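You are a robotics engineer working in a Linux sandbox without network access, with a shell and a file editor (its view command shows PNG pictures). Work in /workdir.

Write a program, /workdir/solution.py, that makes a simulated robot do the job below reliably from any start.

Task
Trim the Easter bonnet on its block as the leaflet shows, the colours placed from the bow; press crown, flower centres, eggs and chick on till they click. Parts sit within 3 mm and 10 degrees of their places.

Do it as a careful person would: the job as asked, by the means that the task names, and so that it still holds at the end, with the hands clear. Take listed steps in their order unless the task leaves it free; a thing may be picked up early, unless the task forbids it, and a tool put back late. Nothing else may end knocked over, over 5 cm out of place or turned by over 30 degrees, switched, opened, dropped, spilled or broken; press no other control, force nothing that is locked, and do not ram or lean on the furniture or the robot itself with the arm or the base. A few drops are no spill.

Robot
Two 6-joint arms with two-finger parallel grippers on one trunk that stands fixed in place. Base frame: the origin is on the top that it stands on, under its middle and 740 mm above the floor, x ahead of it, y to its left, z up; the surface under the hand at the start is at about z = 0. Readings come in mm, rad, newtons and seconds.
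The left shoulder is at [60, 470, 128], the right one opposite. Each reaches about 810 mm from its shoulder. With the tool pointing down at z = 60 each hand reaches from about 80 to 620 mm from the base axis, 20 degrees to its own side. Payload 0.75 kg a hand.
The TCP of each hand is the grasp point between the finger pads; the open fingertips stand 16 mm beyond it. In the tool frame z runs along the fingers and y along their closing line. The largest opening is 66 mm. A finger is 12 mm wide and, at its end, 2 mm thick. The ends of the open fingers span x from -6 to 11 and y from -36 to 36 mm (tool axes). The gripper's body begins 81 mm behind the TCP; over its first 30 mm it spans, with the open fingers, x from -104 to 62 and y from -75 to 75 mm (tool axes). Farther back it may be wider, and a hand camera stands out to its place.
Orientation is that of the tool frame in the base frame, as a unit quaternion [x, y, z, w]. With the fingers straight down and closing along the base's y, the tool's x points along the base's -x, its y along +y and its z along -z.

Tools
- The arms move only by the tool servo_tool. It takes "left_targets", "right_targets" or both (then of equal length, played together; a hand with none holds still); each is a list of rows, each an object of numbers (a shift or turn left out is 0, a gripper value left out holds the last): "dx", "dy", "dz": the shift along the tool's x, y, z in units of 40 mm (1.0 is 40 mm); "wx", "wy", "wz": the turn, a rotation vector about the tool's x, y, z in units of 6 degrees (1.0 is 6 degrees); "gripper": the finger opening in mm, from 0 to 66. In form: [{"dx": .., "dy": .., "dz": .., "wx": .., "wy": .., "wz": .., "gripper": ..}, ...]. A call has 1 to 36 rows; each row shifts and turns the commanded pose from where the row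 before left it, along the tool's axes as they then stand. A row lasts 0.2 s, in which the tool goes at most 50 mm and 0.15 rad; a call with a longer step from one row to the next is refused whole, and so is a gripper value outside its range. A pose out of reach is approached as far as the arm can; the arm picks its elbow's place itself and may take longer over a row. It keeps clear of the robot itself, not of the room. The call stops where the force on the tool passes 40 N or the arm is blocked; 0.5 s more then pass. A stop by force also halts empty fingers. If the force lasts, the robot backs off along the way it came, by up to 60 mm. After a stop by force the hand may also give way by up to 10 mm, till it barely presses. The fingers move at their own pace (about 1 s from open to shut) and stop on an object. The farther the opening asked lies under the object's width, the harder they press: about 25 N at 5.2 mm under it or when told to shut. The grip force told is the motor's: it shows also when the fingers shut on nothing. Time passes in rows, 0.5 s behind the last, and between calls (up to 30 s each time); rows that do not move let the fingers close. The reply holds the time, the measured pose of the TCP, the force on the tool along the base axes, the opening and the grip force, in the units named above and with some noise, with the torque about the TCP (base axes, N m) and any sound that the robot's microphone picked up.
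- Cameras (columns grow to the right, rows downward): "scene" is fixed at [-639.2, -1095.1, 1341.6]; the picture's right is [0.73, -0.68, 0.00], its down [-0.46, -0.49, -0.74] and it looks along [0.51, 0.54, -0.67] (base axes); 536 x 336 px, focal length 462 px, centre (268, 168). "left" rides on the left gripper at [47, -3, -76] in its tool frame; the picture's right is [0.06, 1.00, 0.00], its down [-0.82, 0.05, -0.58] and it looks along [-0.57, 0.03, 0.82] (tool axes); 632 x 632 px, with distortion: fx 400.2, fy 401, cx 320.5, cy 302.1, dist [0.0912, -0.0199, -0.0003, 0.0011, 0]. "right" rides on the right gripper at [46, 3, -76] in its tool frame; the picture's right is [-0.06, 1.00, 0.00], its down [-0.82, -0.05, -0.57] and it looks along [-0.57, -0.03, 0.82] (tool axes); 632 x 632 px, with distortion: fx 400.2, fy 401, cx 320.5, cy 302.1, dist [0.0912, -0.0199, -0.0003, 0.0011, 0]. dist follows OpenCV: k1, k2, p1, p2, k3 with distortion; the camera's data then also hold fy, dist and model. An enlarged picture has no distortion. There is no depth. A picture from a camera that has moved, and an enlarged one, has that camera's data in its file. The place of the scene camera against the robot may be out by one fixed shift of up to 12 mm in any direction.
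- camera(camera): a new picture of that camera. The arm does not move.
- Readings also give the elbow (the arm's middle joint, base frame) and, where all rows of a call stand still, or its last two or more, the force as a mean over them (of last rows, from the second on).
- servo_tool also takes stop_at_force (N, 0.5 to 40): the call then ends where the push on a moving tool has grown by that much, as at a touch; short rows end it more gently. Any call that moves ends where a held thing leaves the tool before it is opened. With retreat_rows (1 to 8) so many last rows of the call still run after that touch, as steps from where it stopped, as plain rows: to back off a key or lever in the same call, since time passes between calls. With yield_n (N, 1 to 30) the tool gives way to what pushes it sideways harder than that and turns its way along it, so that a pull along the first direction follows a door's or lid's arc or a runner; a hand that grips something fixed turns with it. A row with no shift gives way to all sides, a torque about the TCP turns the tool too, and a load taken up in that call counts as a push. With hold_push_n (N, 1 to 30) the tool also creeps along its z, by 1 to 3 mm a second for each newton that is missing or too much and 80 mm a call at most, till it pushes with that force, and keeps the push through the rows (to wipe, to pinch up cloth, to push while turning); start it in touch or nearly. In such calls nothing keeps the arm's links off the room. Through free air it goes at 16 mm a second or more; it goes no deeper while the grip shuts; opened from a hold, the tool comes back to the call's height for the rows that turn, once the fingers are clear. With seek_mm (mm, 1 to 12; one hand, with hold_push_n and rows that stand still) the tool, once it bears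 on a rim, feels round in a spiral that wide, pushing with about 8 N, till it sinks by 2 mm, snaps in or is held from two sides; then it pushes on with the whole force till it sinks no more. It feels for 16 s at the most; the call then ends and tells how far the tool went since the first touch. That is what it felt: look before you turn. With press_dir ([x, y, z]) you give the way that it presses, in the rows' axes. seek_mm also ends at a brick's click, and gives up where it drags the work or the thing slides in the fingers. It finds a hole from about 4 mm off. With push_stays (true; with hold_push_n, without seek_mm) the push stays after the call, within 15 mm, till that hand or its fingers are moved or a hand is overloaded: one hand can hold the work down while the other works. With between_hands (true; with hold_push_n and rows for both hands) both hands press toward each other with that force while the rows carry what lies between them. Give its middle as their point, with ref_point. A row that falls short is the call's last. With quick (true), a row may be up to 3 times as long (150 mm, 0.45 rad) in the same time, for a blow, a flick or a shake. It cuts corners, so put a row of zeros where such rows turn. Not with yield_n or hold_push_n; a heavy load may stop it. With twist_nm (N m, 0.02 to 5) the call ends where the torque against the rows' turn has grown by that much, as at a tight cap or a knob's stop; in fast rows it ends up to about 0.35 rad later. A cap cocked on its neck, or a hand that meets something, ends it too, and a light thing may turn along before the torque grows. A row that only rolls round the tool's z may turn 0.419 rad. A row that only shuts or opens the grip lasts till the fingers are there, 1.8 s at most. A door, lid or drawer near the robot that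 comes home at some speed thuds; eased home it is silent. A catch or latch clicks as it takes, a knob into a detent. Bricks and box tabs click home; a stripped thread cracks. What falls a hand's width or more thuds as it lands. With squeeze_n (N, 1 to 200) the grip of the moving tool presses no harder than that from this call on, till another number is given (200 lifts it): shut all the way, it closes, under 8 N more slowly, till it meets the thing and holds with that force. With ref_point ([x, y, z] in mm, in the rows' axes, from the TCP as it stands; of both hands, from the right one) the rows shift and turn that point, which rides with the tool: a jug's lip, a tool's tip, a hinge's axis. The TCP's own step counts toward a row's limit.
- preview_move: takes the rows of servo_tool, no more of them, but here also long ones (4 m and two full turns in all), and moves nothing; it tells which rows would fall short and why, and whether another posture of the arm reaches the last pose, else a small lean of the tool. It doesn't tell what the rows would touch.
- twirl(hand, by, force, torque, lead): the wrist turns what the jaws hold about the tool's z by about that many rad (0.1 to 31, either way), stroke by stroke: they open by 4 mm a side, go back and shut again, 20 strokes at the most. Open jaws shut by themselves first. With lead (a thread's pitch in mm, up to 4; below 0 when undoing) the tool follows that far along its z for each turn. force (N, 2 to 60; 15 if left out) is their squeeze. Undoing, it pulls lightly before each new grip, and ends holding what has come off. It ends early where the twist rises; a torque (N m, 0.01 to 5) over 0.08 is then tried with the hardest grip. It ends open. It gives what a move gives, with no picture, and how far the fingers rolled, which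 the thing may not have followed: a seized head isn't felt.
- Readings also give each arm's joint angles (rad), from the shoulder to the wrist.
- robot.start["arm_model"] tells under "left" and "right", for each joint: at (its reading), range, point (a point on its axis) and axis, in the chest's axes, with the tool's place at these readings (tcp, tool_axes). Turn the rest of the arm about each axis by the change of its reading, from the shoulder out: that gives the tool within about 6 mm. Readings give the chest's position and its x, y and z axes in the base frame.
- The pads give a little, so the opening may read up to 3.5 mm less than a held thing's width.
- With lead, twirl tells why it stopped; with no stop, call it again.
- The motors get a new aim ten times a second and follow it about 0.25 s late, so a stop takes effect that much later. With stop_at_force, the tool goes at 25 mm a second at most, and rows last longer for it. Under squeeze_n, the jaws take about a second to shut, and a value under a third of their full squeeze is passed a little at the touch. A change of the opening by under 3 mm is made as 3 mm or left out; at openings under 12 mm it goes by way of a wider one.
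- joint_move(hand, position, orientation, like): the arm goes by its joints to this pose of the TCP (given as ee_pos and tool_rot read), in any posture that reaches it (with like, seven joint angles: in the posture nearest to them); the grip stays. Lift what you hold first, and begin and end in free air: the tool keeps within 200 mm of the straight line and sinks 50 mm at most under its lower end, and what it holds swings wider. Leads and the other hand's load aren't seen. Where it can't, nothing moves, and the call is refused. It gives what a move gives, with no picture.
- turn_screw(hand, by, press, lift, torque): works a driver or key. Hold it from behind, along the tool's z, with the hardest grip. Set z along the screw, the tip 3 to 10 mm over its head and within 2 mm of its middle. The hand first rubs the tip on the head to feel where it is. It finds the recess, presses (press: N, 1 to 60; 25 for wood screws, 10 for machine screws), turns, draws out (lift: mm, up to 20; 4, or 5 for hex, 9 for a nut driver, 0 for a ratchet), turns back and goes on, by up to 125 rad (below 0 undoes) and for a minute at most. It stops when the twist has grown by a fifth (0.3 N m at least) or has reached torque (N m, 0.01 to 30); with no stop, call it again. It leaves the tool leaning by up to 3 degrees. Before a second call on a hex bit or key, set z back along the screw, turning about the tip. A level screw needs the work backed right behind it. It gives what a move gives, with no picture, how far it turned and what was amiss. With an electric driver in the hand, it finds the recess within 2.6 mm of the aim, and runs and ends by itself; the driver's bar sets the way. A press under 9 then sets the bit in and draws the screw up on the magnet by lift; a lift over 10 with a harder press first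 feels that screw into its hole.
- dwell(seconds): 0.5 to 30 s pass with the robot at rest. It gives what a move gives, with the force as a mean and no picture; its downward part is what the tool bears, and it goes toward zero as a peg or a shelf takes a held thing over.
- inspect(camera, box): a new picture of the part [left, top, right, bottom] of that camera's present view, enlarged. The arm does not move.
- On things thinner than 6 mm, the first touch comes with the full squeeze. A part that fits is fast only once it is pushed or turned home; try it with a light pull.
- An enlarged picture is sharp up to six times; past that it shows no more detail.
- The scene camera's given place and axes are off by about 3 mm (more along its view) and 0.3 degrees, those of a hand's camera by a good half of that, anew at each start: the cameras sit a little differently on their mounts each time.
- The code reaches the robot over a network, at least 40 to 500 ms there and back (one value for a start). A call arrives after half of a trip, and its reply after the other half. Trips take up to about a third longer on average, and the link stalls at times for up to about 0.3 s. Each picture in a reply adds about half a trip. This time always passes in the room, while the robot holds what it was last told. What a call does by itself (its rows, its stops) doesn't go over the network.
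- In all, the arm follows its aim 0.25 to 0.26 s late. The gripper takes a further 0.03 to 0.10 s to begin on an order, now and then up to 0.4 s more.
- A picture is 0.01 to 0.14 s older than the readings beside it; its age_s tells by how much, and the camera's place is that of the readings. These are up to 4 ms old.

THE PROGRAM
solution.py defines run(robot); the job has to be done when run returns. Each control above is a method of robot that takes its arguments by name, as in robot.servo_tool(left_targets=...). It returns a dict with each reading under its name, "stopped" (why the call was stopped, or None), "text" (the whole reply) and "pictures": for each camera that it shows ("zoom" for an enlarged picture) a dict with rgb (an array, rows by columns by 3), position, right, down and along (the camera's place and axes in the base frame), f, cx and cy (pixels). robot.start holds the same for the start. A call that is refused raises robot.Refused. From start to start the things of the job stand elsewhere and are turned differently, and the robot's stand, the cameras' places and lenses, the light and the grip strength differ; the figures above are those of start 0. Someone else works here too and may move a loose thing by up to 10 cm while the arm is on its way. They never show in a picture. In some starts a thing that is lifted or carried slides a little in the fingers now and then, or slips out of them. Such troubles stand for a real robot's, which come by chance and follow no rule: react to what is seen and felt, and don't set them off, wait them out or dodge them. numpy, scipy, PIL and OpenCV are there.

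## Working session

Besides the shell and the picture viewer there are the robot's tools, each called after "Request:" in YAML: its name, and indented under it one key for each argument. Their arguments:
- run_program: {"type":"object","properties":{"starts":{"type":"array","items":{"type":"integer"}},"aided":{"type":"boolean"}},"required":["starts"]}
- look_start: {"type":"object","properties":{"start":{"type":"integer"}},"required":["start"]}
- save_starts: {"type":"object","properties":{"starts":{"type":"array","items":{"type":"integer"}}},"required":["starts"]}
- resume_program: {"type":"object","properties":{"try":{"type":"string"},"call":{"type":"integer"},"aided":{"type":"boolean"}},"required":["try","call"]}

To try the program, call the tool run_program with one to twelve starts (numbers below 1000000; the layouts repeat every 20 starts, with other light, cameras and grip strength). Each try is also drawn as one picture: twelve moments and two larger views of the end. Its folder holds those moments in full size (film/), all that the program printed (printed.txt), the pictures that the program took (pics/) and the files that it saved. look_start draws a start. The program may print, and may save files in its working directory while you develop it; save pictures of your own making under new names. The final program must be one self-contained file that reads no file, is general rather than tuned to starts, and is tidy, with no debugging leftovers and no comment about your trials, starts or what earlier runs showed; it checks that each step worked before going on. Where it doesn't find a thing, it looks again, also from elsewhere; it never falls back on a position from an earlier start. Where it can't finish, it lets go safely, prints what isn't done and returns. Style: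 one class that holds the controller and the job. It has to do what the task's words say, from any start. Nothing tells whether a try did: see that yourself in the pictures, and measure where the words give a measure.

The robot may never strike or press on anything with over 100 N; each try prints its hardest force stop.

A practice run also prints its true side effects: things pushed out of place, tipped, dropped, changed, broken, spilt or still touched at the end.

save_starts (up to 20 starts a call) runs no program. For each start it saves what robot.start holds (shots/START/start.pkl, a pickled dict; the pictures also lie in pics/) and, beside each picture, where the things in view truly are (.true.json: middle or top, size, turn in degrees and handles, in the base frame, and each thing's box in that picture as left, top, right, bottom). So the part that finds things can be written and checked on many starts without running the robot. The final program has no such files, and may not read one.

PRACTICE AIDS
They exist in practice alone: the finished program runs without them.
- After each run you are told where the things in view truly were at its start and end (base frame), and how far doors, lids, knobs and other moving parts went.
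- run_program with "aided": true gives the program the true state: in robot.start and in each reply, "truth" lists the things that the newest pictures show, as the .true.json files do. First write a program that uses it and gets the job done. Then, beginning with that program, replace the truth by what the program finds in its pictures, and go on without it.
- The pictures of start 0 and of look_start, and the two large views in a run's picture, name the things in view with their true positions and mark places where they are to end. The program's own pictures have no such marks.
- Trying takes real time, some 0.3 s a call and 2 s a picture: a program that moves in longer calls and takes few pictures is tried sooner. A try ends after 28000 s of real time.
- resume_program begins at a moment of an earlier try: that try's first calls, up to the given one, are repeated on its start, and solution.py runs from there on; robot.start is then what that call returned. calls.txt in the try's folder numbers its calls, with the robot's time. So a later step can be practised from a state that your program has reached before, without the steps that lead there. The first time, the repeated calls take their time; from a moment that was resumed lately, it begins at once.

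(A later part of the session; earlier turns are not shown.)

```bash
cd /workdir && cat src/60_plan.py
```

```text
    # ------------------------------------------------------------ planning

    def effort(self, hand, tools, openings, room):
        """What it costs the hand to work at these poses: near its limits, leaning, close to things or where it has failed."""
        cost, able = np.full(len(tools), np.inf), np.flatnonzero(lean_of(tools) < MAX_LEAN)
        openings = np.broadcast_to(openings, len(tools))[able]
        spare = np.minimum(*(self.leeway(self.solve(shifted(tools[able], UP * lift), hand), hand) for lift in (0, HOVER + 10)))
        for opening in np.unique(openings[spare > 0.04]):
            mine = (spare > 0.04) & (openings == opening)
            chosen = tools[able[mine]]
            free = leeway_in(room, chosen, hand_balls(opening))
            crowding = np.where(free > -room.give, 5 * np.exp(-free / 2), np.inf)
            cost[able[mine]] = 0.4 / spare[mine] + 3 * lean_of(chosen) ** 2 + crowding
        for tool in (tool for which, tool in self.failed if which == hand):
            cost += 5 * np.exp(-(norm(tools[:, :3, 3] - tool[:3, 3]) / 20) ** 2 - (angle_between(tools, tool) / 0.4) ** 2)
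        return cost

    def room_for(self, thing, hollow=False):
        """All that is in the way of taking the part: not what lies in it, nor the flowers that it lies in."""
        nested = (other for other in self.things if rides(thing, other) or rides(other, thing))
        return self.room(thing, *nested, hollow=hollow, give=4.5 + min(thing.misses, 6))

    def takings(self, thing, frame):
        """For each hand, the grips on the part in that pose, its width in them and their cost; of a held part, its hold."""
        if thing is self.held and frame is thing.frame:
            return {self.hand: ((frame @ inv(thing.hold))[None], np.array([thing.width]), np.zeros(1))}
        tools, widths = grips(thing.kind, frame)
        room, options = self.room_for(thing), {}
        lifts = np.array([0, 3, 6] if frame is thing.frame and tilt(frame) > 0.5 else [0])
        end_on = (np.abs((tools[:, :3, 2] - 0.47 * tools[:, :3, 0]) @ frame[:3, 2]) > 0.95) * (tilt(frame) > 1)
        for hand in HANDS:
            costs = np.array([self.effort(hand, shifted(tools, UP * lift), astride(widths), room) + lift ** 2 / 3
                              for lift in lifts])
            cost = costs.min(0) + 2 * end_on + 0.3 * (hand != self.hand)
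            options[hand] = shifted(tools, np.outer(lifts[costs.argmin(0)], UP)), widths, cost
        return options

    def best_move(self, thing, frame, goals, onward, room, seating=False):
        """The cheapest way to take the part from that pose and put it at one of the goals, each with its onward cost."""
        best = SimpleNamespace(cost=np.inf)
        for hand, (tools, widths, taking) in self.takings(thing, frame).items():
            able = np.flatnonzero(taking < best.cost)
            puts = goals[:, None] @ inv(frame) @ tools[able]
            cost = self.effort(hand, puts.reshape(-1, 4, 4), np.tile(astride(widths[able], 5), len(goals)), room)
            cost = cost.reshape(puts.shape[:2]) + taking[able] + np.reshape(onward, (-1, 1))
            cost += 0.1 * np.arccos(np.clip(np.sum(puts[..., :3, 1] * tools[able, :3, 1], -1), -1, 1))
            if seating:
                cost += np.where(lean_of(puts) < SEAT_LEAN + 0.1 * bool(self.held), 10 * lean_of(puts) ** 2, np.inf)
            if cost.size and cost.min() < best.cost:
                goal, k = np.unravel_index(cost.argmin(), cost.shape)
                best = SimpleNamespace(cost=cost.min(), hand=hand, tool=tools[able[k]], width=widths[able[k]], goal=goals[goal],
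                                       seating=seating)
        return best

    def free_spots(self, thing, count=7):
        """Open places on the table, away from the bonnet but near to it and to the part."""
        spots = np.array([[x, y, 0.] for x in range(110, 480, 15) for y in range(-330, 560, 15)])
        room, block = self.room(thing), self.the("block").frame[:3, 3]
        free = np.minimum(clearance(room, spots[:, None]), norm(spots - block) - 105)
        score = np.minimum(free, 75) - 0.07 * (norm(spots - block) + norm(spots - thing.frame[:3, 3]))
        chosen = []
        for k in np.argsort(-score):
            if free[k] >= min(SHAPES[thing.kind].radius + 12, free.max()) and all(norm(spots[k] - spot) > 90 for spot in chosen):
                chosen.append(spots[k])
        return np.array(chosen[:count])

    def stack(self, step):
        """The cups that are on this step's pin, from the bottom up."""
        cups = [thing for thing in self.things if thing.step and thing.step[1] == step[1] and thing.kind in (*CUPS, "nest")]
        return sorted(cups, key=lambda thing: thing.frame[2, 3])

    def seat(self, step, like=None):
        """Where the step's part belongs; of the poses that are right, the one most like the given one."""
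        brim = self.the("brim")
        frame = seat_of(step, brim.frame if brim.step else pose(self.the("block").frame[:3, 3] + UP * BLOCK_TOP))
        return frame if like is None else most_like(variants(step[0][0], frame), like)

    def plan(self, thing, step):
        """The part's next move: to its seat if it is due, else upright onto the table, else to lie better than it does."""
        kind, due = thing.kind, thing.sort == step[0]
        step = next(own for own in [step, *STEPS] if own[0] == thing.sort)
        seats, room, seat_room = variants(kind, self.seat(step)), self.room(thing), self.room(thing, *self.stack(step))
        moves = [self.best_move(thing, thing.frame, seats, 0, seat_room, True)] if due else []
        if moves and moves[0].cost < (np.inf if kind == "brim" else 12):
            return moves[0]
        spots, yaws = self.free_spots(thing), np.arange(24) * np.pi / 12
        onward = [6 + min(self.best_move(thing, standing(spot, 0), seats, 0, seat_room, True).cost, 25) for spot in spots]
        uprights = np.array([standing(spot, yaws) for spot in spots])
        moves.append(self.best_move(thing, thing.frame, uprights.reshape(-1, 4, 4), np.repeat(onward, len(yaws)), room))
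        if min(move.cost for move in moves) > 30 and tilt(thing.frame) > 0.5:
            for k in np.argsort(onward)[:3]:
                if kind in ROLLING:
                    goals = tipped(kind, thing.frame, LYING[kind], spots[k], yaws[::2])
                    later = [6 + self.best_move(thing, goal, uprights[k], onward[k], room).cost for goal in goals]
                else:
                    tips = np.linspace(0.4, tilt(thing.frame), 6)
                    tips = np.array([80, 90, 100, 112]) * DEG if upturned(kind, thing.frame) else tips
                    goals = tipped(kind, thing.frame, tips, spots[k], yaws[::2, None]).reshape(-1, 4, 4)
                    later = onward[k] + 10 + 12 * tilt(goals) + 60 * np.maximum(tilt(goals) - np.pi / 2, 0) * (kind in CUPS)
                moves.append(self.best_move(thing, thing.frame, goals, later, room))
        self.note("plan", np.array([move.cost for move in moves]))
        return min(moves, key=lambda move: move.cost)

    def plan_nudge(self, thing):
        """The cheapest stroke of a hand's shut fingers that pushes the part toward open ground."""
        form, place = SHAPES[thing.kind], middle(thing.kind, thing.frame)
        size, floor = max(form.radius, form.height / 2), max(levels(thing.kind, thing.frame).min(), 0)
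        full, solid, hollow = self.room(), self.room_for(thing), self.room_for(thing, True)
        rots = downward(np.arange(12)[:, None] * np.pi / 6, np.array([0, 25, 45]) * DEG).reshape(-1, 3, 3)
        options = []
        for way, (back, ahead) in product(circle(1, 0, 24), ((size + 7, 30), (size + 7, 60), (60, 60))):
            track = place + np.outer(np.linspace(10, ahead, 5), way)
            tight = max(0, min(form.radius, form.height / 2) - 3 - clearance(hollow, track))
            gain = min(clearance(solid, track[-1:]) - size, 25) - 5 * tight
            tips = np.r_[place[:2], floor + 6] + np.outer(np.linspace(-back, ahead - size, 6), way)
            tools = pose(tips[:, None] - rots @ FINGERTIP, rots)
            for hand in HANDS:
                costs = self.effort(hand, tools[1:].reshape(-1, 4, 4), 0, hollow).reshape(5, -1).max(0)
                costs += self.effort(hand, tools[0], 0, full)
                options.append(SimpleNamespace(cost=costs.min() - gain, hand=hand, ends=tools[[0, -1], costs.argmin()]))
        self.note("nudge", *[(o.cost, place, o.hand, gap(o.ends[1], o.ends[0])[:3], lean_of(o.ends[0]) / DEG) for o in [min(options, key=lambda option: option.cost)]][0])
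        return min(options, key=lambda option: option.cost)
```

```bash
cd /workdir && cat src/65_handle.py
```

```text
    # ------------------------------------------------------------ handling

    def pick(self, thing, move):
        """Look at the part from close by and take hold of it. False if it wasn't as expected."""
        def grip_on_it():
            return most_like(grips(thing.kind, thing.frame)[0], move.tool)

        self.clicked = False
        self.use(move.hand)
        tool, lift = move.tool, UP * (move.tool[2, 3] - grip_on_it()[2, 3])
        above = UP * (np.max(posts_of(thing)[:1 if thing.kind == "crown" else None, 3]) + 6 - carry(tool, FINGERTIP[None])[0, 2])
        self.travel(self.near(shifted(tool, UP * (110 if thing.kind == "brim" else HOVER))), astride(move.width))
        for stage in range(4):
            if not self.refit(thing):
                return False
            aimed, tool = tool, shifted(grip_on_it(), lift)
            if norm(gap(tool, move.tool)[:3]) > 12:
                return False
            if stage and norm(gap(tool, aimed)[:2]) < 1:
                break
            self.settle(shifted(tool, above), tolerance=0.7)
        left = self.alight(tool, 2.5 * upturned(thing.kind, thing.frame))
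        if left > 3 + (len(self.failed) > 1) or not self.refit(thing):
            self.note("not down", left)
            return False
        self.grip(SOFT.get(thing.kind, 0) * move.width)
        self.note("gripped", thing.kind, left, self.opening[self.hand], self.reply[self.hand + "_finger_force"], gap(self.tool(), tool)[:3])
        if not (0.6 if thing.kind in SOFT else 0.85) * move.width - 2 < self.opening[self.hand] < move.width + 4:
            self.set_fingers(astride(move.width), 2)
            return False
        self.held, thing.hold, thing.hold_quality, thing.width = thing, inv(self.tool()) @ thing.frame, 0.7, move.width
        thing.hold[1, 3] -= middle(thing.kind, thing.hold)[1]
        thing.balks = 0
        return True

    def lift(self, height):
        """Raise the held part. If it sticks on the bonnet and takes that along, set both back and let go."""
        thing, start = self.held, self.tool()
        if not self.on_bonnet(thing):
            return self.rise(height)
        count, view = int(np.ceil(max(height, 10) / 16)), self.without(self.look(), [thing], 8)
        for _ in range(count):
            self.rise(max(height, 10) / count, 5)
            before, view = view, self.without(self.look(), [thing], 8)
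            if comes_along(before, view, self.the("brim").frame):
                self.the("block").known, thing.sticks = ROUGH, thing.sticks + 1
                self.glide(start, 4)
                self.let_go(seated=True)
                raise RuntimeError(f"the {thing.sort[1]} {thing.kind} sticks on the bonnet")

    def nudge(self, thing, stroke):
        """Push a part that can't be gripped where it lies."""
        start, end = stroke.ends
        self.failed.append((stroke.hand, start))
        self.use(stroke.hand)
        self.travel(self.near(shifted(start, UP * HOVER)))
        self.grip()
        self.settle(shifted(start, UP * 25), tolerance=1.5)
        thing.known = ROUGH
        if self.lower(start) < 5:
            thing.frame = shifted(thing.frame, 0.5 * gap(end, start)[:3])
            self.glide(end, 4, may_stop=True)
            self.glide(start, 8)
        self.rise(HOVER)

    def spread(self, opening):
        """Open the fingers that far. False if something holds them back."""
        self.set_fingers(opening, 2)
        return self.opening[self.hand] > min(opening, WIDEST) - 2

    def let_go(self, seated):
        """Open the fingers a little and draw them off upward; where they jam in the flower around, let go from higher up."""
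        self.relax()
        thing, self.held, start = self.held, None, self.tool()
        thing.frame, thing.known = start @ thing.hold, ROUGH
        nested = seated and thing.kind in ("large", "small", "centre")
        opening = max(self.opening[self.hand] + 4.5, thing.width + 3.5)
        for lift in (3, 6, 9, 0):
            if self.spread(opening) and nested:
                self.rise(12, 4)
                nested = not self.spread(opening + 8)
            if not nested or not lift:
                break
            self.note("JAMMED", self.opening[self.hand], opening)
            self.glide(start, 4)
            self.grip()
            self.glide(shifted(start, UP * lift))
        self.rise(start[2, 3] + (HOVER if seated else 35) - self.tool()[2, 3], 7)

    def put(self, goal):
        """Set the held part down on the table."""
        thing = self.held
        self.travel(self.near(shifted(goal, UP * 25) @ inv(thing.hold)))
        if thing.known == SURE:
            self.check_hold(self.look())
        tool = goal @ inv(thing.hold)
        if lean_of(tool) > MAX_LEAN + 0.1:
            return
        self.settle(shifted(tool, UP * 8), tolerance=5)
        left = self.lower(tool, 1.)
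        self.note("put", left, gap(self.tool() @ thing.hold, goal) * [1, 1, 1, 57, 57, 57])
        steady = thing.known == SURE and left < 3 and tilt(goal) < 0.01 and thing.kind != "chick"
        self.let_go(seated=False)
        if steady:
            thing.frame, thing.known = standing([*thing.frame[:2, 3], 0], heading(thing.frame[:3, 0])), SURE

    def set_down(self):
        """Lay the held part on the table, however it sits in the fingers."""
        thing, spots = self.held, self.free_spots(self.held)
        tools = pose(spots + UP * 60, downward(heading(spots - SHOULDER[self.hand])))
        tool = tools[np.argmin(self.effort(self.hand, tools, WIDEST, self.room()))]
        fall = min(levels(thing.kind, tool @ thing.hold).min(), carry(tool, FINGERTIP[None])[0, 2] - 3)
        self.put(shifted(tool @ thing.hold, -UP * fall))

    def sighting(self, tool, point):
        """The tool's pose, shifted sideways so that its camera sees the point past what it holds."""
        camera, ray = (tool @ self.mounts[self.hand])[:3, 3], tool[:3, 2] - 0.1 * tool[:3, 0]
        return shifted(tool, point - camera - ray * (point[2] - camera[2]) / ray[2])

    def slip_on(self, step, goal):
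        """Bring the held part over its pin or post and lower it to its seat. False if it doesn't get there."""
        thing, (height, tip, _) = self.held, SEATS[self.held.kind]
        on_brim, clear, views = thing.kind != "brim", tip - height, []
        aside = spin(2, 2.4 * len(self.failed))[:, 0] * np.clip(thing.balks - 1, 0, 1.5)

        def seat(lift):
            return shifted(self.seat(step, goal), UP * lift + aside * (lift > 0))

        def over(lift):
            return seat(lift) @ inv(thing.hold)

        for stage in range(2):
            if stage:
                self.travel(self.near(over(clear + 20)))
                self.glide(over(clear + 10))
            else:
                tools = [over(clear + lift) for lift in np.arange(max(23, CROWN_PIN_TOP + 9 - tip), 100, 8)]
                outlooks = np.array([self.near(self.sighting(tool, seat(clear)[:3, 3]) if on_brim else tool) for tool in tools])
                self.travel(outlooks[np.argmax(np.minimum(self.headroom(outlooks), 12))])
            views.append(self.look())
            self.check_hold(views[-1])
            if on_brim and not self.check_bonnet(views) and stage:
                self.the("block").known = ROUGH
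                return False
            if lean_of(over(0)) > SEAT_LEAN + 0.15:
                return False
        self.check_below(views[0], step)
        self.settle(over(clear + 5), thing.hold[:3, 3])
        self.failed.append((self.hand, over(0)))
        self.lower(over(clear - 8))
        self.check_hold(self.look())
        off = gap(self.tool() @ thing.hold, seat(clear - 8))
        self.note("entered", off * [1, 1, 1, 57, 57, 57], self.reply[self.hand + "_force"])
        if off[2] < 4 and norm(off[3:5]) < 0.15:
            left = self.lower(over(0), 1.5) if thing.kind != "chick" else 0
            self.note("lowered", left, gap(self.tool(), over(0)) * [1, 1, 1, 57, 57, 57], self.reply[self.hand + "_force"])
            if left < 3.5 or self.clicked:
                self.failed.pop()
                return True
        self.lift(over(clear + 15)[2, 3] - self.tool()[2, 3])
        thing.balks += 1
        if thing.balks >= 4:    # it has to be put down and taken anew
            thing.known = ROUGH
        if not on_brim:
            self.the("block").known = ROUGH
        return False

    def press(self, sideways):
        """Push straight down, harder and harder, till there is a click; give up if the hand slides off, or sideways that far."""
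        start, hand, opening = self.tool(), self.hand, self.opening[self.hand]
        q, aim = self.q[hand], joints(hand, self.command[hand])
        levers = links(hand, q + np.eye(6) / 1000)[0][:, 2, 3] - links(hand, q)[0][2, 3]
        for force in range(3, 40, 3):
            moved = gap(self.tool(), start)
            slid = moved[2] < -10 or norm(moved[:2]) > sideways or self.opening[hand] < 0.6 * opening - 2
            if self.clicked or slid or self.reply[hand + "_force"][2] > 32:
                break
            if not self.play(links(hand, aim + force * SAG * levers)[0][None], may_stop=True):
                break
            self.note("press", gap(self.tool(), start)[:3], self.reply[self.hand + "_force"])

    def tap(self, thing, step):
        """Press the part on its pin home with the fingertips. True if it clicked."""
        point, opening = CLICKING[thing.kind]
        rots = downward(np.arange(24)[:, None] * np.pi / 12, LEANS[[0, 1, 3]]).reshape(-1, 3, 3)

        def tools():
            return pose(carry(thing.frame, point[None]) - rots @ FINGERTIP, rots)

        room = self.room(thing, *self.stack(step))
        costs = [self.effort(hand, tools(), opening, room) + 10 * lean_of(tools()) ** 2 + (hand != self.hand) for hand in HANDS]
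        side, k = np.unravel_index(np.argmin(costs), np.shape(costs))
        self.failed.append((HANDS[side], tools()[k]))
        self.use(HANDS[side])
        self.travel(self.near(shifted(tools()[k], UP * HOVER)))
        self.refit(thing)
        self.set_fingers(opening, 2, squeeze_n=200)
        self.settle(shifted(tools()[k], UP * 5), tolerance=0.7)
        self.lower(tools()[k], 1.)
        self.press(5)
        self.relax()
        self.rise(35)
        return self.clicked

    # ------------------------------------------------------------ the steps

    def undone(self):
        return [step for step in STEPS if all(thing.step != step for thing in self.things)] + self.checks

    def tick_off(self, thing, step):
        thing.frame, thing.step, thing.known = self.seat(step, thing.frame), step, SURE
        self.failed, self.clicked = [], False
        if thing.kind == "brim":
            self.the("block").known = ROUGH
        self.note("DONE", step)

    def next_part(self, step):
        """The part to deal with next: a lost one, one astray by the bonnet, else the step's own or what lies in that."""
        block = self.the("block").frame[:3, 3]
        loose = [thing for thing in self.things if not thing.step and thing.kind != "block"]
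        own = [thing for thing in loose if thing.sort == step[0]]
        urgent = [thing for thing in loose if thing.known == LOST
                  and (thing.sort == step[0] or 3 * thing.sweeps <= len(self.failed))]
        urgent += [thing for thing in loose if thing.known != LOST and thing.kind != "brim"
                   and norm((middle(thing.kind, thing.frame) - block)[:2]) < 95 + SHAPES[thing.kind].radius]
        thing = urgent[0] if urgent else own[0] if len(own) == 1 else min(own, key=lambda thing: self.plan(thing, step).cost)
        return next((other for other in loose if LOST not in (thing.known, other.known) and rides(other, thing)), thing)

    def fetch(self, step):
        """With empty hands, do what the step calls for next: look for its part, press it home, free it or pick it up."""
        thing = self.next_part(step)
        if thing.known != SURE:
            return self.locate(thing)
        if thing.sort == step[0] and self.in_place(thing, step):
            if thing.kind not in CLICKING or self.clicked or any(self.tap(thing, step) for _ in range(2)) or thing.sticks > 2:
                return self.tick_off(thing, step)
        move = self.plan(thing, step)
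        self.note("move", step, thing.sort, move.cost, *([move.hand, move.seating, lean_of(move.tool) / DEG, tilt(move.goal) / DEG] if move.cost < np.inf else []), middle(thing.kind, thing.frame), tilt(thing.frame) / DEG)
        thing.misses += 1
        if (move.cost > 90 or thing.misses % 5 == 0) and (stroke := self.plan_nudge(thing)).cost < max(move.cost, 60):
            return self.nudge(thing, stroke)
        if move.cost == np.inf:
            thing.known = ROUGH
            raise RuntimeError(f"the {thing.sort[1]} {thing.kind} can't be reached")
        self.failed.append((move.hand, move.tool))
        if self.pick(thing, move):
            self.lift(30)
            self.check_hold(self.look())
            self.failed.pop()
            thing.misses = 0
        else:
            thing.known = ROUGH
            self.rise(35)

    def deliver(self, step):
        """Seat the held part, or put it down where it can be taken better."""
        thing = self.held
        move = self.plan(thing, step) if thing.known == SURE == self.the("block").known else None
        if move is None or move.cost == np.inf:
            self.set_down()
        elif not move.seating:
            self.put(move.goal)
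        elif self.slip_on(step, move.goal):
            if thing.kind in CLICKING and thing.kind != "chick" and not self.clicked:
                self.grip()
                self.press(3)
            self.let_go(seated=True)
            if self.clicked if thing.kind in CLICKING else thing.kind == "brim" or self.check_seat(thing, step):
                self.tick_off(thing, step)

    def straighten(self, step):
        """Look the finished flower over, and turn back the lowest of its layers that has been twisted."""
        stack = self.stack(step)[::-1]
        view = self.look_at(stack[0].frame[:3, 3], 180, wish=-UP)
        if not self.check_bonnet([view]):
            self.the("block").known = ROUGH
            return
        twisted = [(thing, back) for thing in stack if abs(back := self.twist(view, thing)) > 7 * DEG]
        if not twisted:
            self.checks, self.failed = self.checks[1:], []
            return
        thing, back = twisted[-1]
        move = self.best_move(thing, thing.frame, self.seat(thing.step, thing.frame)[None], 0, self.room(*stack), True)
        if move.cost == np.inf:
            raise RuntimeError(f"the {thing.sort[1]} {thing.kind} can't be reached")
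        self.failed.append((move.hand, move.tool))
        if self.pick(thing, move):
            self.glide(thing.frame @ pose(rot=spin(2, back)) @ inv(thing.frame) @ self.tool(), 6)
            self.let_go(seated=True)
        else:
            self.rise(35)

    def advance(self):
        """Take the next action toward the first step that isn't done."""
        step = self.undone()[0]
        if self.held:
            self.deliver(step)
        elif self.the("block").known != SURE:
            self.review()
        elif step in self.checks:
            self.straighten(step)
        else:
            self.fetch(step)

    def withdraw(self):
        """Put down what is held, and bring the hand up out of the way."""
        if self.held:
            self.set_down()
        self.travel(lookout(self.hand, *HOME), WIDEST)

    def recover(self):
        """After a mishap, feel whether the part is still in the fingers, and draw the hand up."""
        thing = self.held
        if thing and (self.clicked or thing.step):
            self.let_go(seated=True)
        elif thing:
            self.set_fingers(0, 8)
            if self.opening[self.hand] < 0.4 * thing.width:
                self.held, thing.frame, thing.known = None, self.tool() @ thing.hold, LOST
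                self.set_fingers(astride(thing.width, 4), 2)
        if self.leeway(self.q[self.hand]) < 0:
            self.sink(-50, 10, may_stop=True)
        elif self.tool()[2, 3] < 200:
            (self.lift if self.held else self.rise)(30)
        if self.held and thing.known == SURE:
            self.check_hold(self.look())

    def attempt(self, action):
        """Carry out the action, after recovering from an earlier mishap. False if there is a new one."""
        try:
            if self.mishap:
                self.mishap = None
                self.recover()
            action()
        except MISHAPS + (self.robot.Refused,) as mishap:
            self.note("MISHAP", mishap, self.held and self.held.sort, self.tool()[:3, 3])
            self.mishap = str(mishap) or "an error"
        return not self.mishap

    def work(self):
        """Go through the steps till all are done or one has had all its tries; at the end the hands are empty and clear."""
        if any(self.attempt(self.survey) for _ in range(3)):
            spent = Counter()
            while (steps := self.undone()) and spent[steps[0]] < (PATIENCE if steps[0] in STEPS else 12):
                spent[steps[0]] += 1 if self.attempt(self.advance) else 3
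            any(self.attempt(self.withdraw) for _ in range(5))
        if self.mishap:
            print("Stopped:", self.mishap)
        for (kind, colour), _ in self.undone():
            print(f"Not done: the {colour} {kind} isn't in its place.")


def run(robot):
    Milliner(robot).work()
```

```bash
cd /workdir && cat src/40_space.py && cat src/50_job.py
```

```text
# ---------------------------------------------------------------- room to move

CELL, CORNER, CELLS = 2.5, np.array([-300., -900.]), (420, 760)
GRID = CORNER + CELL * np.stack(np.meshgrid(*map(np.arange, CELLS), indexing="ij"), -1)
TIERS = np.array([0, 5, 10, 17, 26, 40, 54, 68, 85, 105, 130, 170, 220, 290, 380, 600])
CLUTTER_HEIGHT, SLAT_HEIGHT, FOOT_HEIGHT, RACK_HEIGHT, RACK_PIN_HEIGHT = 68., 40., 32., 10., 17.
BACK = 480.     # beyond this x, what isn't bare table may be the standing leaflet


def paint(heights, points, height, combine=np.maximum):
    """Raise (or lower) the map to that height within the convex hull of the points."""
    hull = cv2.convexHull(np.float32((points[:, 1::-1] - CORNER[::-1]) / CELL))
    mask = cv2.fillConvexPoly(np.zeros(CELLS, np.uint8), np.int32(hull * 16), 1, shift=4) > 0
    heights[mask] = combine(heights[mask], height)


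def smooth(mask, *passes):
    for operation, size in passes:
        mask = cv2.morphologyEx(np.uint8(mask), operation, np.ones(size))
    return mask > 0


def count_colours(views, things):
    """For each cell, in how many pictures it is bare, tinted, brown, not bare, behind a part, or wood a little higher up."""
    ground, counts = np.dstack([GRID, np.zeros(CELLS)]), np.zeros((7, *CELLS), np.uint8)
    for view in views:
        sight = ground - view.frame[:3, 3]
        steep = (sight @ view.frame[:3, 2] > 0.6 * norm(sight)) & (view.frame[2, 3] > 0.35 * norm(sight))
        pixels, masked = project(view, ground[steep]), altered(view)
        for thing in things:
            hide(masked, SHAPES[thing.kind], thing.frame, 5)
        plain, labels = labels_at(view, pixels), labels_at(masked, pixels)
        above = labels_at(masked, project(view, ground[steep] + UP * SLAT_HEIGHT / 2))
        far = ground[steep, 0] > BACK
        page = (labels_at(altered(view, label=view.glare), pixels) == 1) & far
        tinted = np.isin(labels, [LABEL["white"], LABEL["blue"]]) & ~far    # as the table is in sunlight or shade
        counts[:, steep] += [(plain == LABEL["table"]) & ~page, tinted, labels == LABEL["brown"],
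                             ~np.isin(labels, [LABEL["table"], LABEL["dark"]]), labels != plain,
                             above == LABEL["wood"], above != LABEL["dark"]]
    return counts


def chart_room(views, things):
    """Height map of all that isn't a part of the job, by where the pictures show bare table; and the y of the left wall."""
    bare, tinted, brown, other, shaded, wood, seen = count_colours(views, things)
    by_parts = smooth(shaded > 0, (cv2.MORPH_DILATE, (9, 9))) & (other == tinted)
    free = smooth((bare > 0.1 * other) | by_parts, (cv2.MORPH_OPEN, (2, 2)), (cv2.MORPH_CLOSE, (2, 2)))
    slats = smooth((wood > 0.6 * seen) & (wood > 1), (cv2.MORPH_OPEN, (2, 2)), (cv2.MORPH_DILATE, (5, 5)))
    heights = np.where(free, slats * SLAT_HEIGHT, CLUTTER_HEIGHT)
    strips = smooth((brown > 0.5 * other) & ~free, (cv2.MORPH_OPEN, (4, 4)), (cv2.MORPH_CLOSE, (1, 25)))
    count, blobs = cv2.connectedComponents(np.uint8(strips))
    for k in range(1, count):
        centre, sides, angle = cv2.minAreaRect(np.float32(GRID[blobs == k]))
        if 200 < max(sides) < 330 and 25 < min(sides) < 60 and centre[0] > 350:
            rack = standing([*centre, 0], angle * DEG + np.pi / 2 * (sides[1] > sides[0]))
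            corners = np.array([[x, y, 0] for x in (-1, 1) for y in (-1, 1)])
            paint(heights, carry(rack, corners * [310 - max(sides) / 2, 28, 0]), RACK_HEIGHT, np.minimum)
            paint(heights, carry(rack, corners * [149, 19, 0]), RACK_HEIGHT)
            for along in np.arange(-2.5, 3) * 51.6:
                paint(heights, carry(rack, circle(1.5, 0, 8, (along, 0))), RACK_PIN_HEIGHT)
    wall = smooth((heights >= CLUTTER_HEIGHT) & (GRID[..., 0] > BACK), (cv2.MORPH_OPEN, (17, 5)))
    foot = np.min(np.where(wall, GRID[..., 0], 750), 0, keepdims=True)
    beyond = GRID[..., 0] - cv2.morphologyEx(foot, cv2.MORPH_OPEN, np.ones((1, 17)))
    heights = np.where(beyond > -12, np.maximum(heights * (beyond < -5), 1.75 * (beyond + 16)), heights)
    _, areas = cv2.connectedComponents(np.uint8(smooth(free, (cv2.MORPH_OPEN, (9, 9)))))
    left_wall = GRID[areas == np.bincount(areas[areas > 0]).argmax()][:, 1].max()
    heights[GRID[..., 1] > left_wall] = 900
    for shoulder in SHOULDER.values():
        paint(heights, circle(135, 0, at=shoulder), FOOT_HEIGHT, np.minimum)
        paint(heights, circle(115, 0, at=shoulder), 140)    # the robot lets its hand come no nearer to the arm's foot
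        paint(heights, circle(62, 0, at=shoulder), 170)
    paint(heights, circle(45, 0), 54)
    paint(heights, circle(22, 0), 900)
    return heights, left_wall


def distance_field(heights):
    """For each tier and cell, how far the nearest thing on the map is; below zero inside of one."""
    field = np.full((len(TIERS), *CELLS), 250, np.float32)
    for k, tier in enumerate(TIERS):
        solid = np.uint8(heights >= max(tier, 1))
        outside, inside = (cv2.distanceTransform(mask, cv2.DIST_L2, 5) for mask in (1 - solid, solid))
        level = np.maximum(CELL * (outside - inside - 0.5 + solid), np.where(solid, tier - heights, 0))
        for j in range(k, len(TIERS)):
            field[j] = np.minimum(field[j], np.hypot(np.maximum(level, 0), TIERS[j] - tier) if j > k else level)
    return field


def posts_of(thing):
    """Upright cylinders (x, y, radius, top, foot) that hold the thing between them and reach down through the table."""
    form = SHAPES[thing.kind]
    if tilt(thing.frame) > 0.5:
        spine = carry(thing.frame, np.outer([0.3, 0.5, 0.7], UP * form.height))
        return np.array([(x, y, form.radius, levels(thing.kind, thing.frame).max(), -np.inf) for x, y, _ in spine])
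    if thing.kind == "brim":
        rows = [(0, 0, 95, SHEET), (0, 0, 23.5, 17.4), (83, 0, 10, 7)]
        rows += [(*solid[-12:, :2].mean(0), 2.5, solid[-1, 2]) for solid in form.solids["darker"]]
    else:
        rows = {"block": [(0, 0, 78, BLOCK_TOP), (0, 0, 21, 67)], "crown": [(0, 0, 27.5, CROWN_TOP), (0, 0, 2.5, CROWN_PIN_TOP)]
                }.get(thing.kind, [(0, 0, form.radius, form.height)])
    rows = np.array(rows, float)
    tops = carry(thing.frame, rows[:, [0, 1, 3]])
    return np.c_[tops[:, :2], rows[:, 2], tops[:, 2] + rows[:, 2] * np.sin(tilt(thing.frame)), np.full(len(rows), -np.inf)]


def cell_of(points):
    return tuple(np.moveaxis(np.clip(np.rint((points[..., :2] - CORNER) / CELL).astype(int), 0, np.array(CELLS) - 1), -1, 0))


def hand_balls(opening):
    """Balls (x, y, z, radius) in the tool frame that cover the hand, with more to spare the farther back they are."""
    balls = [(0, 0, -130, 50), (0, 0, -200, 55), (-102, 0, -102, 9), (-80, 0, -119, 26)]
    for side in (-1, 1):
        for back in (0, 5, 11, 19, 30, 44):
            section = finger_section(back) + [0, opening / 2, 0]
            points = [*section[1::2], section[1::2].mean(0), *(section[::2] if back < 10 else [])]
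            balls += [(x, side * y, z, 0.08 * back) for x, y, z in points]
        balls += [(x, side * (opening / 2 + 20), -52, 18) for x in (-16, 18)]
        balls += [(0, side * 55, -92, 32), (0, side * 18, -92, 32)]
        balls += [(x, side * 10, z, 8) for x, z in ((42, -74), (60, -74), (60, -90))]
        balls += [(x, side * 28, z, 9) for x, z in ((-60, -102), (-81, -102), (-102, -102), (-102, -136))]
    return np.array(balls)


def clearance(room, points, radii=0.):
    """How far sets of balls stay off the things on the map and the posts."""
    row, column = cell_of(points)
    level = np.interp(points[..., 2], TIERS[:-1], np.arange(len(TIERS) - 1))
    below, above = (room.field[level.astype(int) + k, row, column] for k in (0, 1))
    free = below + (above - below) * (level % 1)
    low, high = points.reshape(-1, 3).min(0) - 60, points.reshape(-1, 3).max(0) + 60
    for x, y, radius, top, foot in room.posts:
        if low[0] - radius < x < high[0] + radius and low[1] - radius < y < high[1] + radius and top > low[2]:
            out = np.hypot(points[..., 0] - x, points[..., 1] - y) - radius
            up = np.maximum(points[..., 2] - top, foot - points[..., 2])
            free = np.minimum(free, np.where((out > 0) & (up > 0), np.hypot(out, up), np.maximum(out, up)))
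    return np.min(free - radii, -1)


def leeway_in(room, tools, balls):
    """How far the balls on a tool at these poses stay off all things and the table, which fingertips may come near."""
    if len(tools) > 1000:
        return np.concatenate([leeway_in(room, tools[k:k + 1000], balls) for k in range(0, len(tools), 1000)])
    points = carry(tools, balls[:, :3])
    return np.minimum(clearance(room, points, balls[:, 3]), np.min(points[..., 2] - balls[:, 3] + 5 * (balls[:, 3] < 3), -1))


# ---------------------------------------------------------------- the job

# The leaflet's steps: the part, and the angle of its pin counter-clockwise from the bow (None: in the middle).
STEMS, PEGS = (80, 200, 320), (20, 140, 260)
STEPS = [(("brim", "straw"), None), (("crown", "straw"), None), (("band", "lilac"), None),
         *((("leaf", "green"), angle) for angle in STEMS),
         *((("large", colour), angle) for colour, angle in zip(("pink", "lilac", "purple"), STEMS)),
         *((("small", colour), angle) for colour, angle in zip(("purple", "white", "pink"), STEMS)),
         *((("centre", "gold"), angle) for angle in STEMS),
         *((("egg", colour), angle) for colour, angle in zip(("blue", "orange", "lime"), PEGS)),
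         (("nest", "brown"), None), (("chick", "gold"), None)]
# For each part: the height of its seat over the brim's underside, that of the tip it slips over, and its turn from the bow.
SEATS = {"brim": (0, 27.5, 0), "crown": (DECK, 27.5, 0), "band": (DECK, DECK + CROWN_TOP, 0),
         "leaf": (3.3, STEM_TOP, 30), "large": (6.4, STEM_TOP, 0), "small": (9.3, STEM_TOP, 30),
         "centre": (11.7, STEM_TOP, 0), "egg": (DECK, PEG_TOP, 0),
         "nest": (38.3, DECK + CROWN_PIN_TOP, 0), "chick": (41, DECK + CROWN_PIN_TOP, 0)}
# The parts that click home: the point where fingertips can press them, and how far apart the fingers are for that.
CLICKING = {"crown": (UP * CROWN_TOP, 28), "centre": (UP * 24, 0), "egg": (UP * 33.9, 0), "chick": (HEAD + UP * 9.4, 0)}
PATIENCE = 70    # actions that one step may take
MISHAPS = (RuntimeError, ValueError, cv2.error)
BRIM_SLACK = [5, 5, 1, 0.006, 0.006, 0.1]
# Places to look from: bearing and distance from the shoulder, height, and the tool's lean, roll and sideways lean.
HOME = (10, 300, 300, 0, 0, 0)
LOOKOUTS = [(10, 300, 310, -8, 0, 0), (35, 290, 310, -8, 0, 0), (60, 300, 300, -10, 30, 10), (85, 330, 290, -5, -30, -10),
            (85, 460, 230, 0, 60, 0), (65, 480, 220, 0, -70, 20), (50, 420, 260, -5, -110, 0), (45, 380, 250, -10, 70, -25),
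            (20, 350, 280, -5, 120, 0), (10, 330, 300, 0, 90, 0), (10, 400, 260, -5, 60, 0), (40, 460, 260, 25, 0, 0)]
RUN_IN = 11.
ROW_UNITS = np.repeat([40, 6 * DEG], 3)
SAG = np.array([0, -2.65, -2.5, -12, -12, 0]) / 1000     # how far each joint's aim has to lead it for each N m of weight,
STICK = np.array([4.8, 2.5, 7.2, 1.8, 1.8, 4]) / 1000       # how far to overcome its friction,
DRAG = np.array([0, 1.3, 0, 0, 0, 0]) / 1000            # and how much that grows with the weight


def lookout(hand, bearing, distance, height, lean, roll, side):
    """Joint angles for a place to look from; the left arm's are mirrored."""
    bearing, roll, side = np.array([bearing, roll, side]) * DEG * (-1 if hand == "left" else 1)
    rot = spin(2, bearing) @ spin(0, side) @ downward(0, lean * DEG) @ spin(2, roll)
    return joints(hand, pose(SHOULDER[hand] * [1, 1, 0] + spin(2, bearing) @ [distance, 0, height], rot))


def read_tool(reply, hand):
    return pose(reply[hand + "_ee_pos"], Rotation.from_quat(reply[hand + "_tool_rot"]).as_matrix())


def seat_of(step, brim):
    (kind, _), angle = step
    height, _, twist = SEATS[kind]
    place = spin(2, (angle or 0) * DEG) @ [ORBIT * (angle is not None), 0, height]
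    return brim @ standing(place, twist * DEG)


class Milliner:
    """Drives both arms and trims the bonnet."""

    def __init__(self, robot):
        self.robot = robot
        self.q, self.command, self.opening, self.given_mounts, self.tables = {}, {}, {}, {}, {}
        self.errors = {hand: np.zeros(len(ERROR_SPREAD)) for hand in HANDS}
        self.things, self.failed, self.heights, self.field, self.wall = [], [], None, None, np.inf
        self.checks = [(("flower", colour), angle) for (kind, colour), angle in STEPS if kind == "large"]
        self.adrift = set()     # the hands whose aim isn't known exactly since a stop
        self.hand, self.held, self.clicked, self.mishap = "left", None, False, None
        self.read(robot.start)
        for hand in HANDS:
            self.command[hand] = read_tool(robot.start, hand)
            self.given_mounts[hand] = inv(self.command[hand]) @ given_frame(robot.start["pictures"][hand])
        self.mounts = dict(self.given_mounts)

    def note(self, *words):
        pass

    def show(self, *words):
        pass

    # ------------------------------------------------------------ moving

    def listen(self, reply):
        for sound in re.findall("snap|click|pop", str(reply.get("heard"))):
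            self.clicked = sound != "pop"

    def read(self, reply):
        self.reply = reply
        self.listen(reply)
        for hand in HANDS:
            self.q[hand] = joints(hand, read_tool(reply, hand))
            self.opening[hand] = reply[hand + "_grip_width"]

    def tool(self):
        return true_tool(self.hand, self.q[self.hand], self.errors[self.hand])

    def solve(self, tools, hand=None):
        return true_joints(hand or self.hand, tools, self.errors[hand or self.hand])

    def leeway(self, q, hand=None):
        """Below zero, these joint angles are out of reach."""
        return leeway(hand or self.hand, q, self.wall)

    def near(self, tool):
        """Joint angles for that pose, with the tool leaning outward as much as it takes to reach it."""
        axis = np.cross(tool[:3, 3] - SHOULDER[self.hand], UP)
        q = self.solve(np.array([nudged(tool, np.r_[0, 0, 0, axis / norm(axis) * lean * DEG]) for lean in range(0, 30, 3)]))
        return q[np.argmax(np.minimum(self.leeway(q), 0.04))]

    def play(self, aims, opening=None, may_stop=False, **options):
        """Send the working arm's aim through these poses, one a row. False if it was stopped, where that may be."""
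        hand, ends, aims = self.hand, [self.command[self.hand], *aims], []
        for start, end in zip(ends, ends[1:]):
            step = gap(end, start)
            aims += [*between(start, end, 2 + int(max(norm(step[:3]) / 45, norm(step[3:]) / 0.14)))[1:]]
        for first in range(0, len(aims), 36):
            rows, command = [], self.command[hand]
            for tool in aims[first:first + 36]:
                step = gap(inv(command) @ tool, pose())
                step = np.r_[step[:3].round(1), step[3:].round(3)]
                command = command @ nudged(pose(), step)
                rows.append(dict(zip(("dx", "dy", "dz", "wx", "wy", "wz"), (step / ROW_UNITS).tolist())))
            if opening is not None:
                rows[0]["gripper"] = float(np.clip(opening, 0, WIDEST))
            self.read(self.robot.servo_tool(**{hand + "_targets": rows}, **options))
            self.command[hand] = links(hand, self.q[hand])[0] if self.reply["stopped"] else command
            if self.reply["stopped"] or "out of reach" in self.reply["text"]:
                self.adrift.add(hand)
            if self.reply["stopped"] and not may_stop:
                raise RuntimeError(self.reply["stopped"])
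            if self.reply["stopped"]:
                return False
        return True

    def follow(self, path, pace, opening=None, **options):
        """Move along a joint path at that many mm a row, leading the soft joints by what weight and friction take."""
        if self.leeway(path).min() < -0.1:
            raise RuntimeError("the way is out of reach")
        walked = np.r_[0, np.cumsum(strides(self.hand, path))]
        ease = 0.3 * (walked[-1] > 2 * pace)
        count = int(np.ceil(walked[-1] / pace * (1 + ease)))
        shares = np.arange(1, count + 1) / count
        shares = shares - ease * np.sin(2 * np.pi * shares) / (2 * np.pi)
        rows = np.array([np.interp(shares * walked[-1], walked, joint) for joint in path.T]).T
        ways = np.clip(np.diff(rows, axis=0, prepend=path[:1]) * count / 0.001, -1, 1)
        rows, ways = np.vstack([rows, rows[-1], rows[-1], rows[-1]]), np.vstack([ways, ways[-1], ways[-1], np.zeros(6)])
        weight = gravity(self.hand, rows)
        return self.play(links(self.hand, rows + SAG * weight + ways * (STICK + DRAG * np.abs(weight)))[0], opening, **options)

    def glide(self, tool, pace=10., opening=None, **options):
        """Move the TCP straight to that pose."""
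        return self.follow(self.solve(between(self.tool(), tool)), pace, opening, **options)

    def shift(self, steps, **options):
        """Shift the aim by these steps, one a row, without turning it; the joints then trail it steadily."""
        return self.play(shifted(self.command[self.hand], np.cumsum(steps, 0)), **options)

    def sink(self, depth, pace=2.5, **options):
        count = int(np.ceil(abs(depth) / pace))
        return self.shift([-UP * depth / count] * count, **options)

    def lower(self, tool, beyond=0.):
        """Sink to the height of that pose or till something is in the way. How much is left to go."""
        left = self.tool()[2, 3] - tool[2, 3]
        for limit in (np.inf, 3, 3, 3):
            depth = min(left + beyond, limit)
            if depth < 0.8:
                break
            self.sink(depth)
            before, left = left, self.tool()[2, 3] - tool[2, 3]
            if before - left < 0.25 * depth:
                break
        return left

    def relax(self):
        self.glide(self.tool(), may_stop=True)

    def alight(self, tool, beyond=0.):
        """Lower the hand to that pose and let it rest; again if the joints have stuck or slipped. How much is left to go."""
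        for _ in range(3):
            if self.tool()[2, 3] < tool[2, 3]:
                self.note("TOO LOW", self.tool()[2, 3] - tool[2, 3])
                self.sink(-10)
            left = self.lower(tool, beyond)
            self.relax()
            if left > 3 or -2 - beyond < self.tool()[2, 3] - tool[2, 3] < 2:
                break
        return left

    def settle(self, tool, point=FINGERTIP, tolerance=0.5):
        """Come down to that pose from above, and again with a better aim till that point of the tool is in its place."""
        self.glide(shifted(tool, UP * RUN_IN))
        q, arm = self.q[self.hand], (tool[:3, 3] - SHOULDER[self.hand]) * [1, 1, 0]
        trail = gap(*links(self.hand, q + np.outer([1, 0], STICK * [0, 1, 1, 0, -1, 0]))[0])[:3]
        self.shift([(trail - UP * RUN_IN) / 5] * 5)
        for attempt in range(7):
            off = (carry(tool, point[None]) - carry(self.tool(), point[None]))[0]
            if norm(off * [1, 1, 0.25]) < tolerance * (1 + attempt / 10):
                break
            swing = np.cross(UP, arm)
            swing *= STICK[0] * np.clip(swing @ off / norm(arm) / 0.4, -1, 1)
            descent = np.outer([0.3, 0.25, 0.2, 0.15, 0.1], -UP * RUN_IN)
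            self.shift([UP * RUN_IN + 0.8 * off + swing, 0 * UP, 0 * UP, -swing, *descent])
        self.note("settled", attempt, off)

    def rise(self, height, pace=8.):
        self.follow(np.array([self.near(shifted(self.tool(), UP * lift)) for lift in np.linspace(0, height, 6)]), pace)

    def set_fingers(self, opening, rows=1, **options):
        return self.play(self.command[self.hand][None].repeat(rows, 0), opening, True, **options)

    def grip(self, width=0.):
        """Shut the fingers hard, or with just the force that pinches a soft part to that width."""
        for force in (1, 1.5, 2, 2.5, 3, 4, 5) if width else [200]:
            self.set_fingers(0, 6 if width else 2, squeeze_n=force)
            if width and self.opening[self.hand] <= width:
                break

    def room(self, *ignored, hollow=False, give=4.5):
        """All that is in the way but these things, and how far fingers may crowd it; if hollow, it's free under the brim."""
        posts = [np.zeros((0, 5))]
        for thing in self.things:
            if thing.known != LOST and all(thing is not other for other in (*ignored, self.held)):
                posts.append(posts_of(thing))
                if hollow and thing.step and thing.kind == "brim":
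                    posts[-1][0, 3:] = BLOCK_TOP + 3, BLOCK_TOP - 9
        return SimpleNamespace(field=self.field, posts=np.vstack(posts), give=give)

    def headroom(self, path, opening=0.):
        """How far the hand and what it holds stay off all things, at each of these joint angles."""
        balls = hand_balls(max(opening, self.opening[self.hand]))
        if self.held:
            points = carry(self.held.hold, part_points(self.held.kind))
            balls = np.vstack([balls, np.c_[points, np.zeros(len(points))]])
        return leeway_in(self.room(), true_tool(self.hand, path, self.errors[self.hand]), balls)

    def route(self, goal, opening):
        """The best joint path to these joint angles: lifted and drawn in to clear the room; a held part goes up first."""
        hand = self.hand
        ends = np.array([self.q[hand], goal])
        tools, best = true_tool(hand, ends, self.errors[hand]), (np.inf, None)
        inward = (SHOULDER[hand] - tools[:, :3, 3]) * [1, 1, 0]
        for level, pull in ((level, pull) for level in (0, 60, 85, 110, 140, 180, 240) for pull in (0, 0.1, 0.25)):
            lifted = shifted(tools, np.maximum(level - tools[:, 2, 3:], 0) * UP + pull * inward)
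            corners = np.vstack([ends[0], self.solve(lifted) if level or pull else ends, ends[1]])
            if np.isnan(corners).any():
                continue
            path = np.vstack([np.linspace(a, b, n, endpoint=False) for a, b, n in zip(corners, corners[1:], (8, 50, 8))] + [goal])
            free, steps = self.headroom(path, opening), strides(hand, path)
            walked = np.r_[0, np.cumsum(steps)]
            wanted = np.minimum(14, np.minimum(free[0] + 0.3 * walked, free[-1] + 0.3 * (walked[-1] - walked)))
            cost = walked[-1] + 40 * max(0, np.max(wanted - free)) ** 2
            cost += 5 * max(0, tools[1, 2, 3] - max(level, tools[0, 2, 3])) * bool(self.held)
            cost += 1e7 * max(0, min(0, self.leeway(ends).min()) - 0.01 - self.leeway(path).min())
            best = min(best, (cost, path), key=lambda pair: pair[0])
        self.note("route", round(best[0]), round(strides(hand, best[1]).sum()))
        return best[1]

    def travel(self, goal, opening=None):
        """Go to these joint angles, clear of all things."""
        if self.leeway(goal) < -0.05:
            raise RuntimeError("the place is out of reach")
        if self.hand in self.adrift:
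            self.jump(self.q[self.hand] if self.leeway(self.q[self.hand]) > -0.1 else lookout(self.hand, *HOME))
        self.follow(self.route(goal, opening or 0), 20 if self.held else 26, opening)
        if norm(links(self.hand, goal)[0][:3, 3] - self.reply[self.hand + "_ee_pos"]) > 40:
            self.adrift.add(self.hand)
            raise RuntimeError("the arm didn't get there")
        q = self.q[self.hand]
        if norm(gap(self.command[self.hand], links(self.hand, q + SAG * gravity(self.hand, q))[0])[:3]) > 6:
            self.note("DRIFT", gap(self.command[self.hand], links(self.hand, q + SAG * gravity(self.hand, q))[0])[:3])
            self.jump(goal)

    def jump(self, q):
        """Let the robot itself take the arm to these joint angles, which gives it a known aim."""
        hand = self.hand
        aim = links(hand, q + SAG * gravity(hand, q))[0]
        like = np.insert(q * ([-1, 1, 1, -1, 1, -1] if hand == "left" else 1), 2, 0)
        self.read(self.robot.joint_move(hand=hand, position=aim[:3, 3].tolist(), like=like.tolist(),
                                        orientation=Rotation.from_matrix(aim[:3, :3]).as_quat().tolist()))
        self.command[hand] = aim
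        self.adrift.discard(hand)

    def use(self, hand):
        """Let this hand do the work, with the other one out of its way."""
        if hand != self.hand:
            self.travel(lookout(self.hand, *HOME))
            self.hand = hand

    # ------------------------------------------------------------ looking

    def picture(self):
        reply = self.robot.camera(camera=self.hand)
        self.listen(reply)
        return reply["pictures"][self.hand]

    def view_of(self, hand, picture):
        view = make_view(picture, self.tables[hand])
        view.hand, view.q = hand, joints(hand, view.frame @ inv(self.given_mounts[hand]))
        return view

    def place_view(self, view):
        view.tool = true_tool(view.hand, view.q, self.errors[view.hand])
        view.frame = view.tool @ self.mounts[view.hand]
        own = fingers(self.opening[view.hand], (0, 20, 40, 60, 85))
        view.shadow = (view.label == LABEL["dark"]) & (cv2.dilate(silhouette(view, own, view.tool), np.ones((15, 15))) == 0)
        hide(view, own, view.tool)
        return view

    def look(self):
        return self.place_view(self.view_of(self.hand, self.picture()))

    def survey(self):
        """Look the table over with both hands; from that, learn the arms' errors, the things' places and the room."""
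        for self.hand in HANDS[::-1]:
            self.jump(lookout(self.hand, *HOME))
        views = []
        for self.hand in HANDS:
            pictures = []
            for place in [*LOOKOUTS, HOME]:
                self.follow(np.linspace(self.q[self.hand], lookout(self.hand, *place), 20), 26)
                pictures += [self.picture()] if place != HOME else []
            self.tables[self.hand] = table_colour(pictures)
            own = [self.view_of(self.hand, picture) for picture in pictures]
            self.mounts[self.hand] = mount_by_fingers(own, self.mounts[self.hand], WIDEST)
            views += [self.place_view(view) for view in own]
        plain = [sort for sort in COUNT if sort[0] not in ROLLING]
        for doubt, sorts in ((1., [sort for sort in plain if sort[0] in ("block", "brim", "large", "leaf")]), (0.2, plain)):
            sightings = [found for view in views for found in spot(view, sorts, doubt)]
            sure = [found for found in sightings if found.quality > 0.6 and found.bare > 0.4 and found.shown > 0.45]
            self.errors = calibrate(sure, self.mounts, self.errors)
            local = [inv(found.view.frame) @ found.frame for found in sightings]
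            views = [self.place_view(view) for view in views]
            for found, frame in zip(sightings, local):
                found.frame = found.view.frame @ frame
        sightings += [found for view in views for found in spot(view, [sort for sort in COUNT if sort[0] in ROLLING])]
        self.things = gather(sightings, views)
        self.heights, self.wall = chart_room(views, [thing for thing in self.things if thing.known != LOST])
        self.field = distance_field(self.heights)

    def the(self, kind):
        return next(thing for thing in self.things if thing.kind == kind)

    def on_bonnet(self, thing):
        """Whether the loose or held part is somewhere over the brim on the block."""
        brim, frame = self.the("brim"), self.tool() @ thing.hold if thing is self.held else thing.frame
        return bool(brim.step) and thing.kind != "block" and norm((middle(thing.kind, frame) - brim.frame[:3, 3])[:2]) < 95

    def without(self, view, things, margin=4):
        """The picture with these things blotted out."""
        view = altered(view)
        for thing in things:
            hide(view, SHAPES[thing.kind], view.tool @ thing.hold if thing is self.held else thing.frame, margin)
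        return view
```

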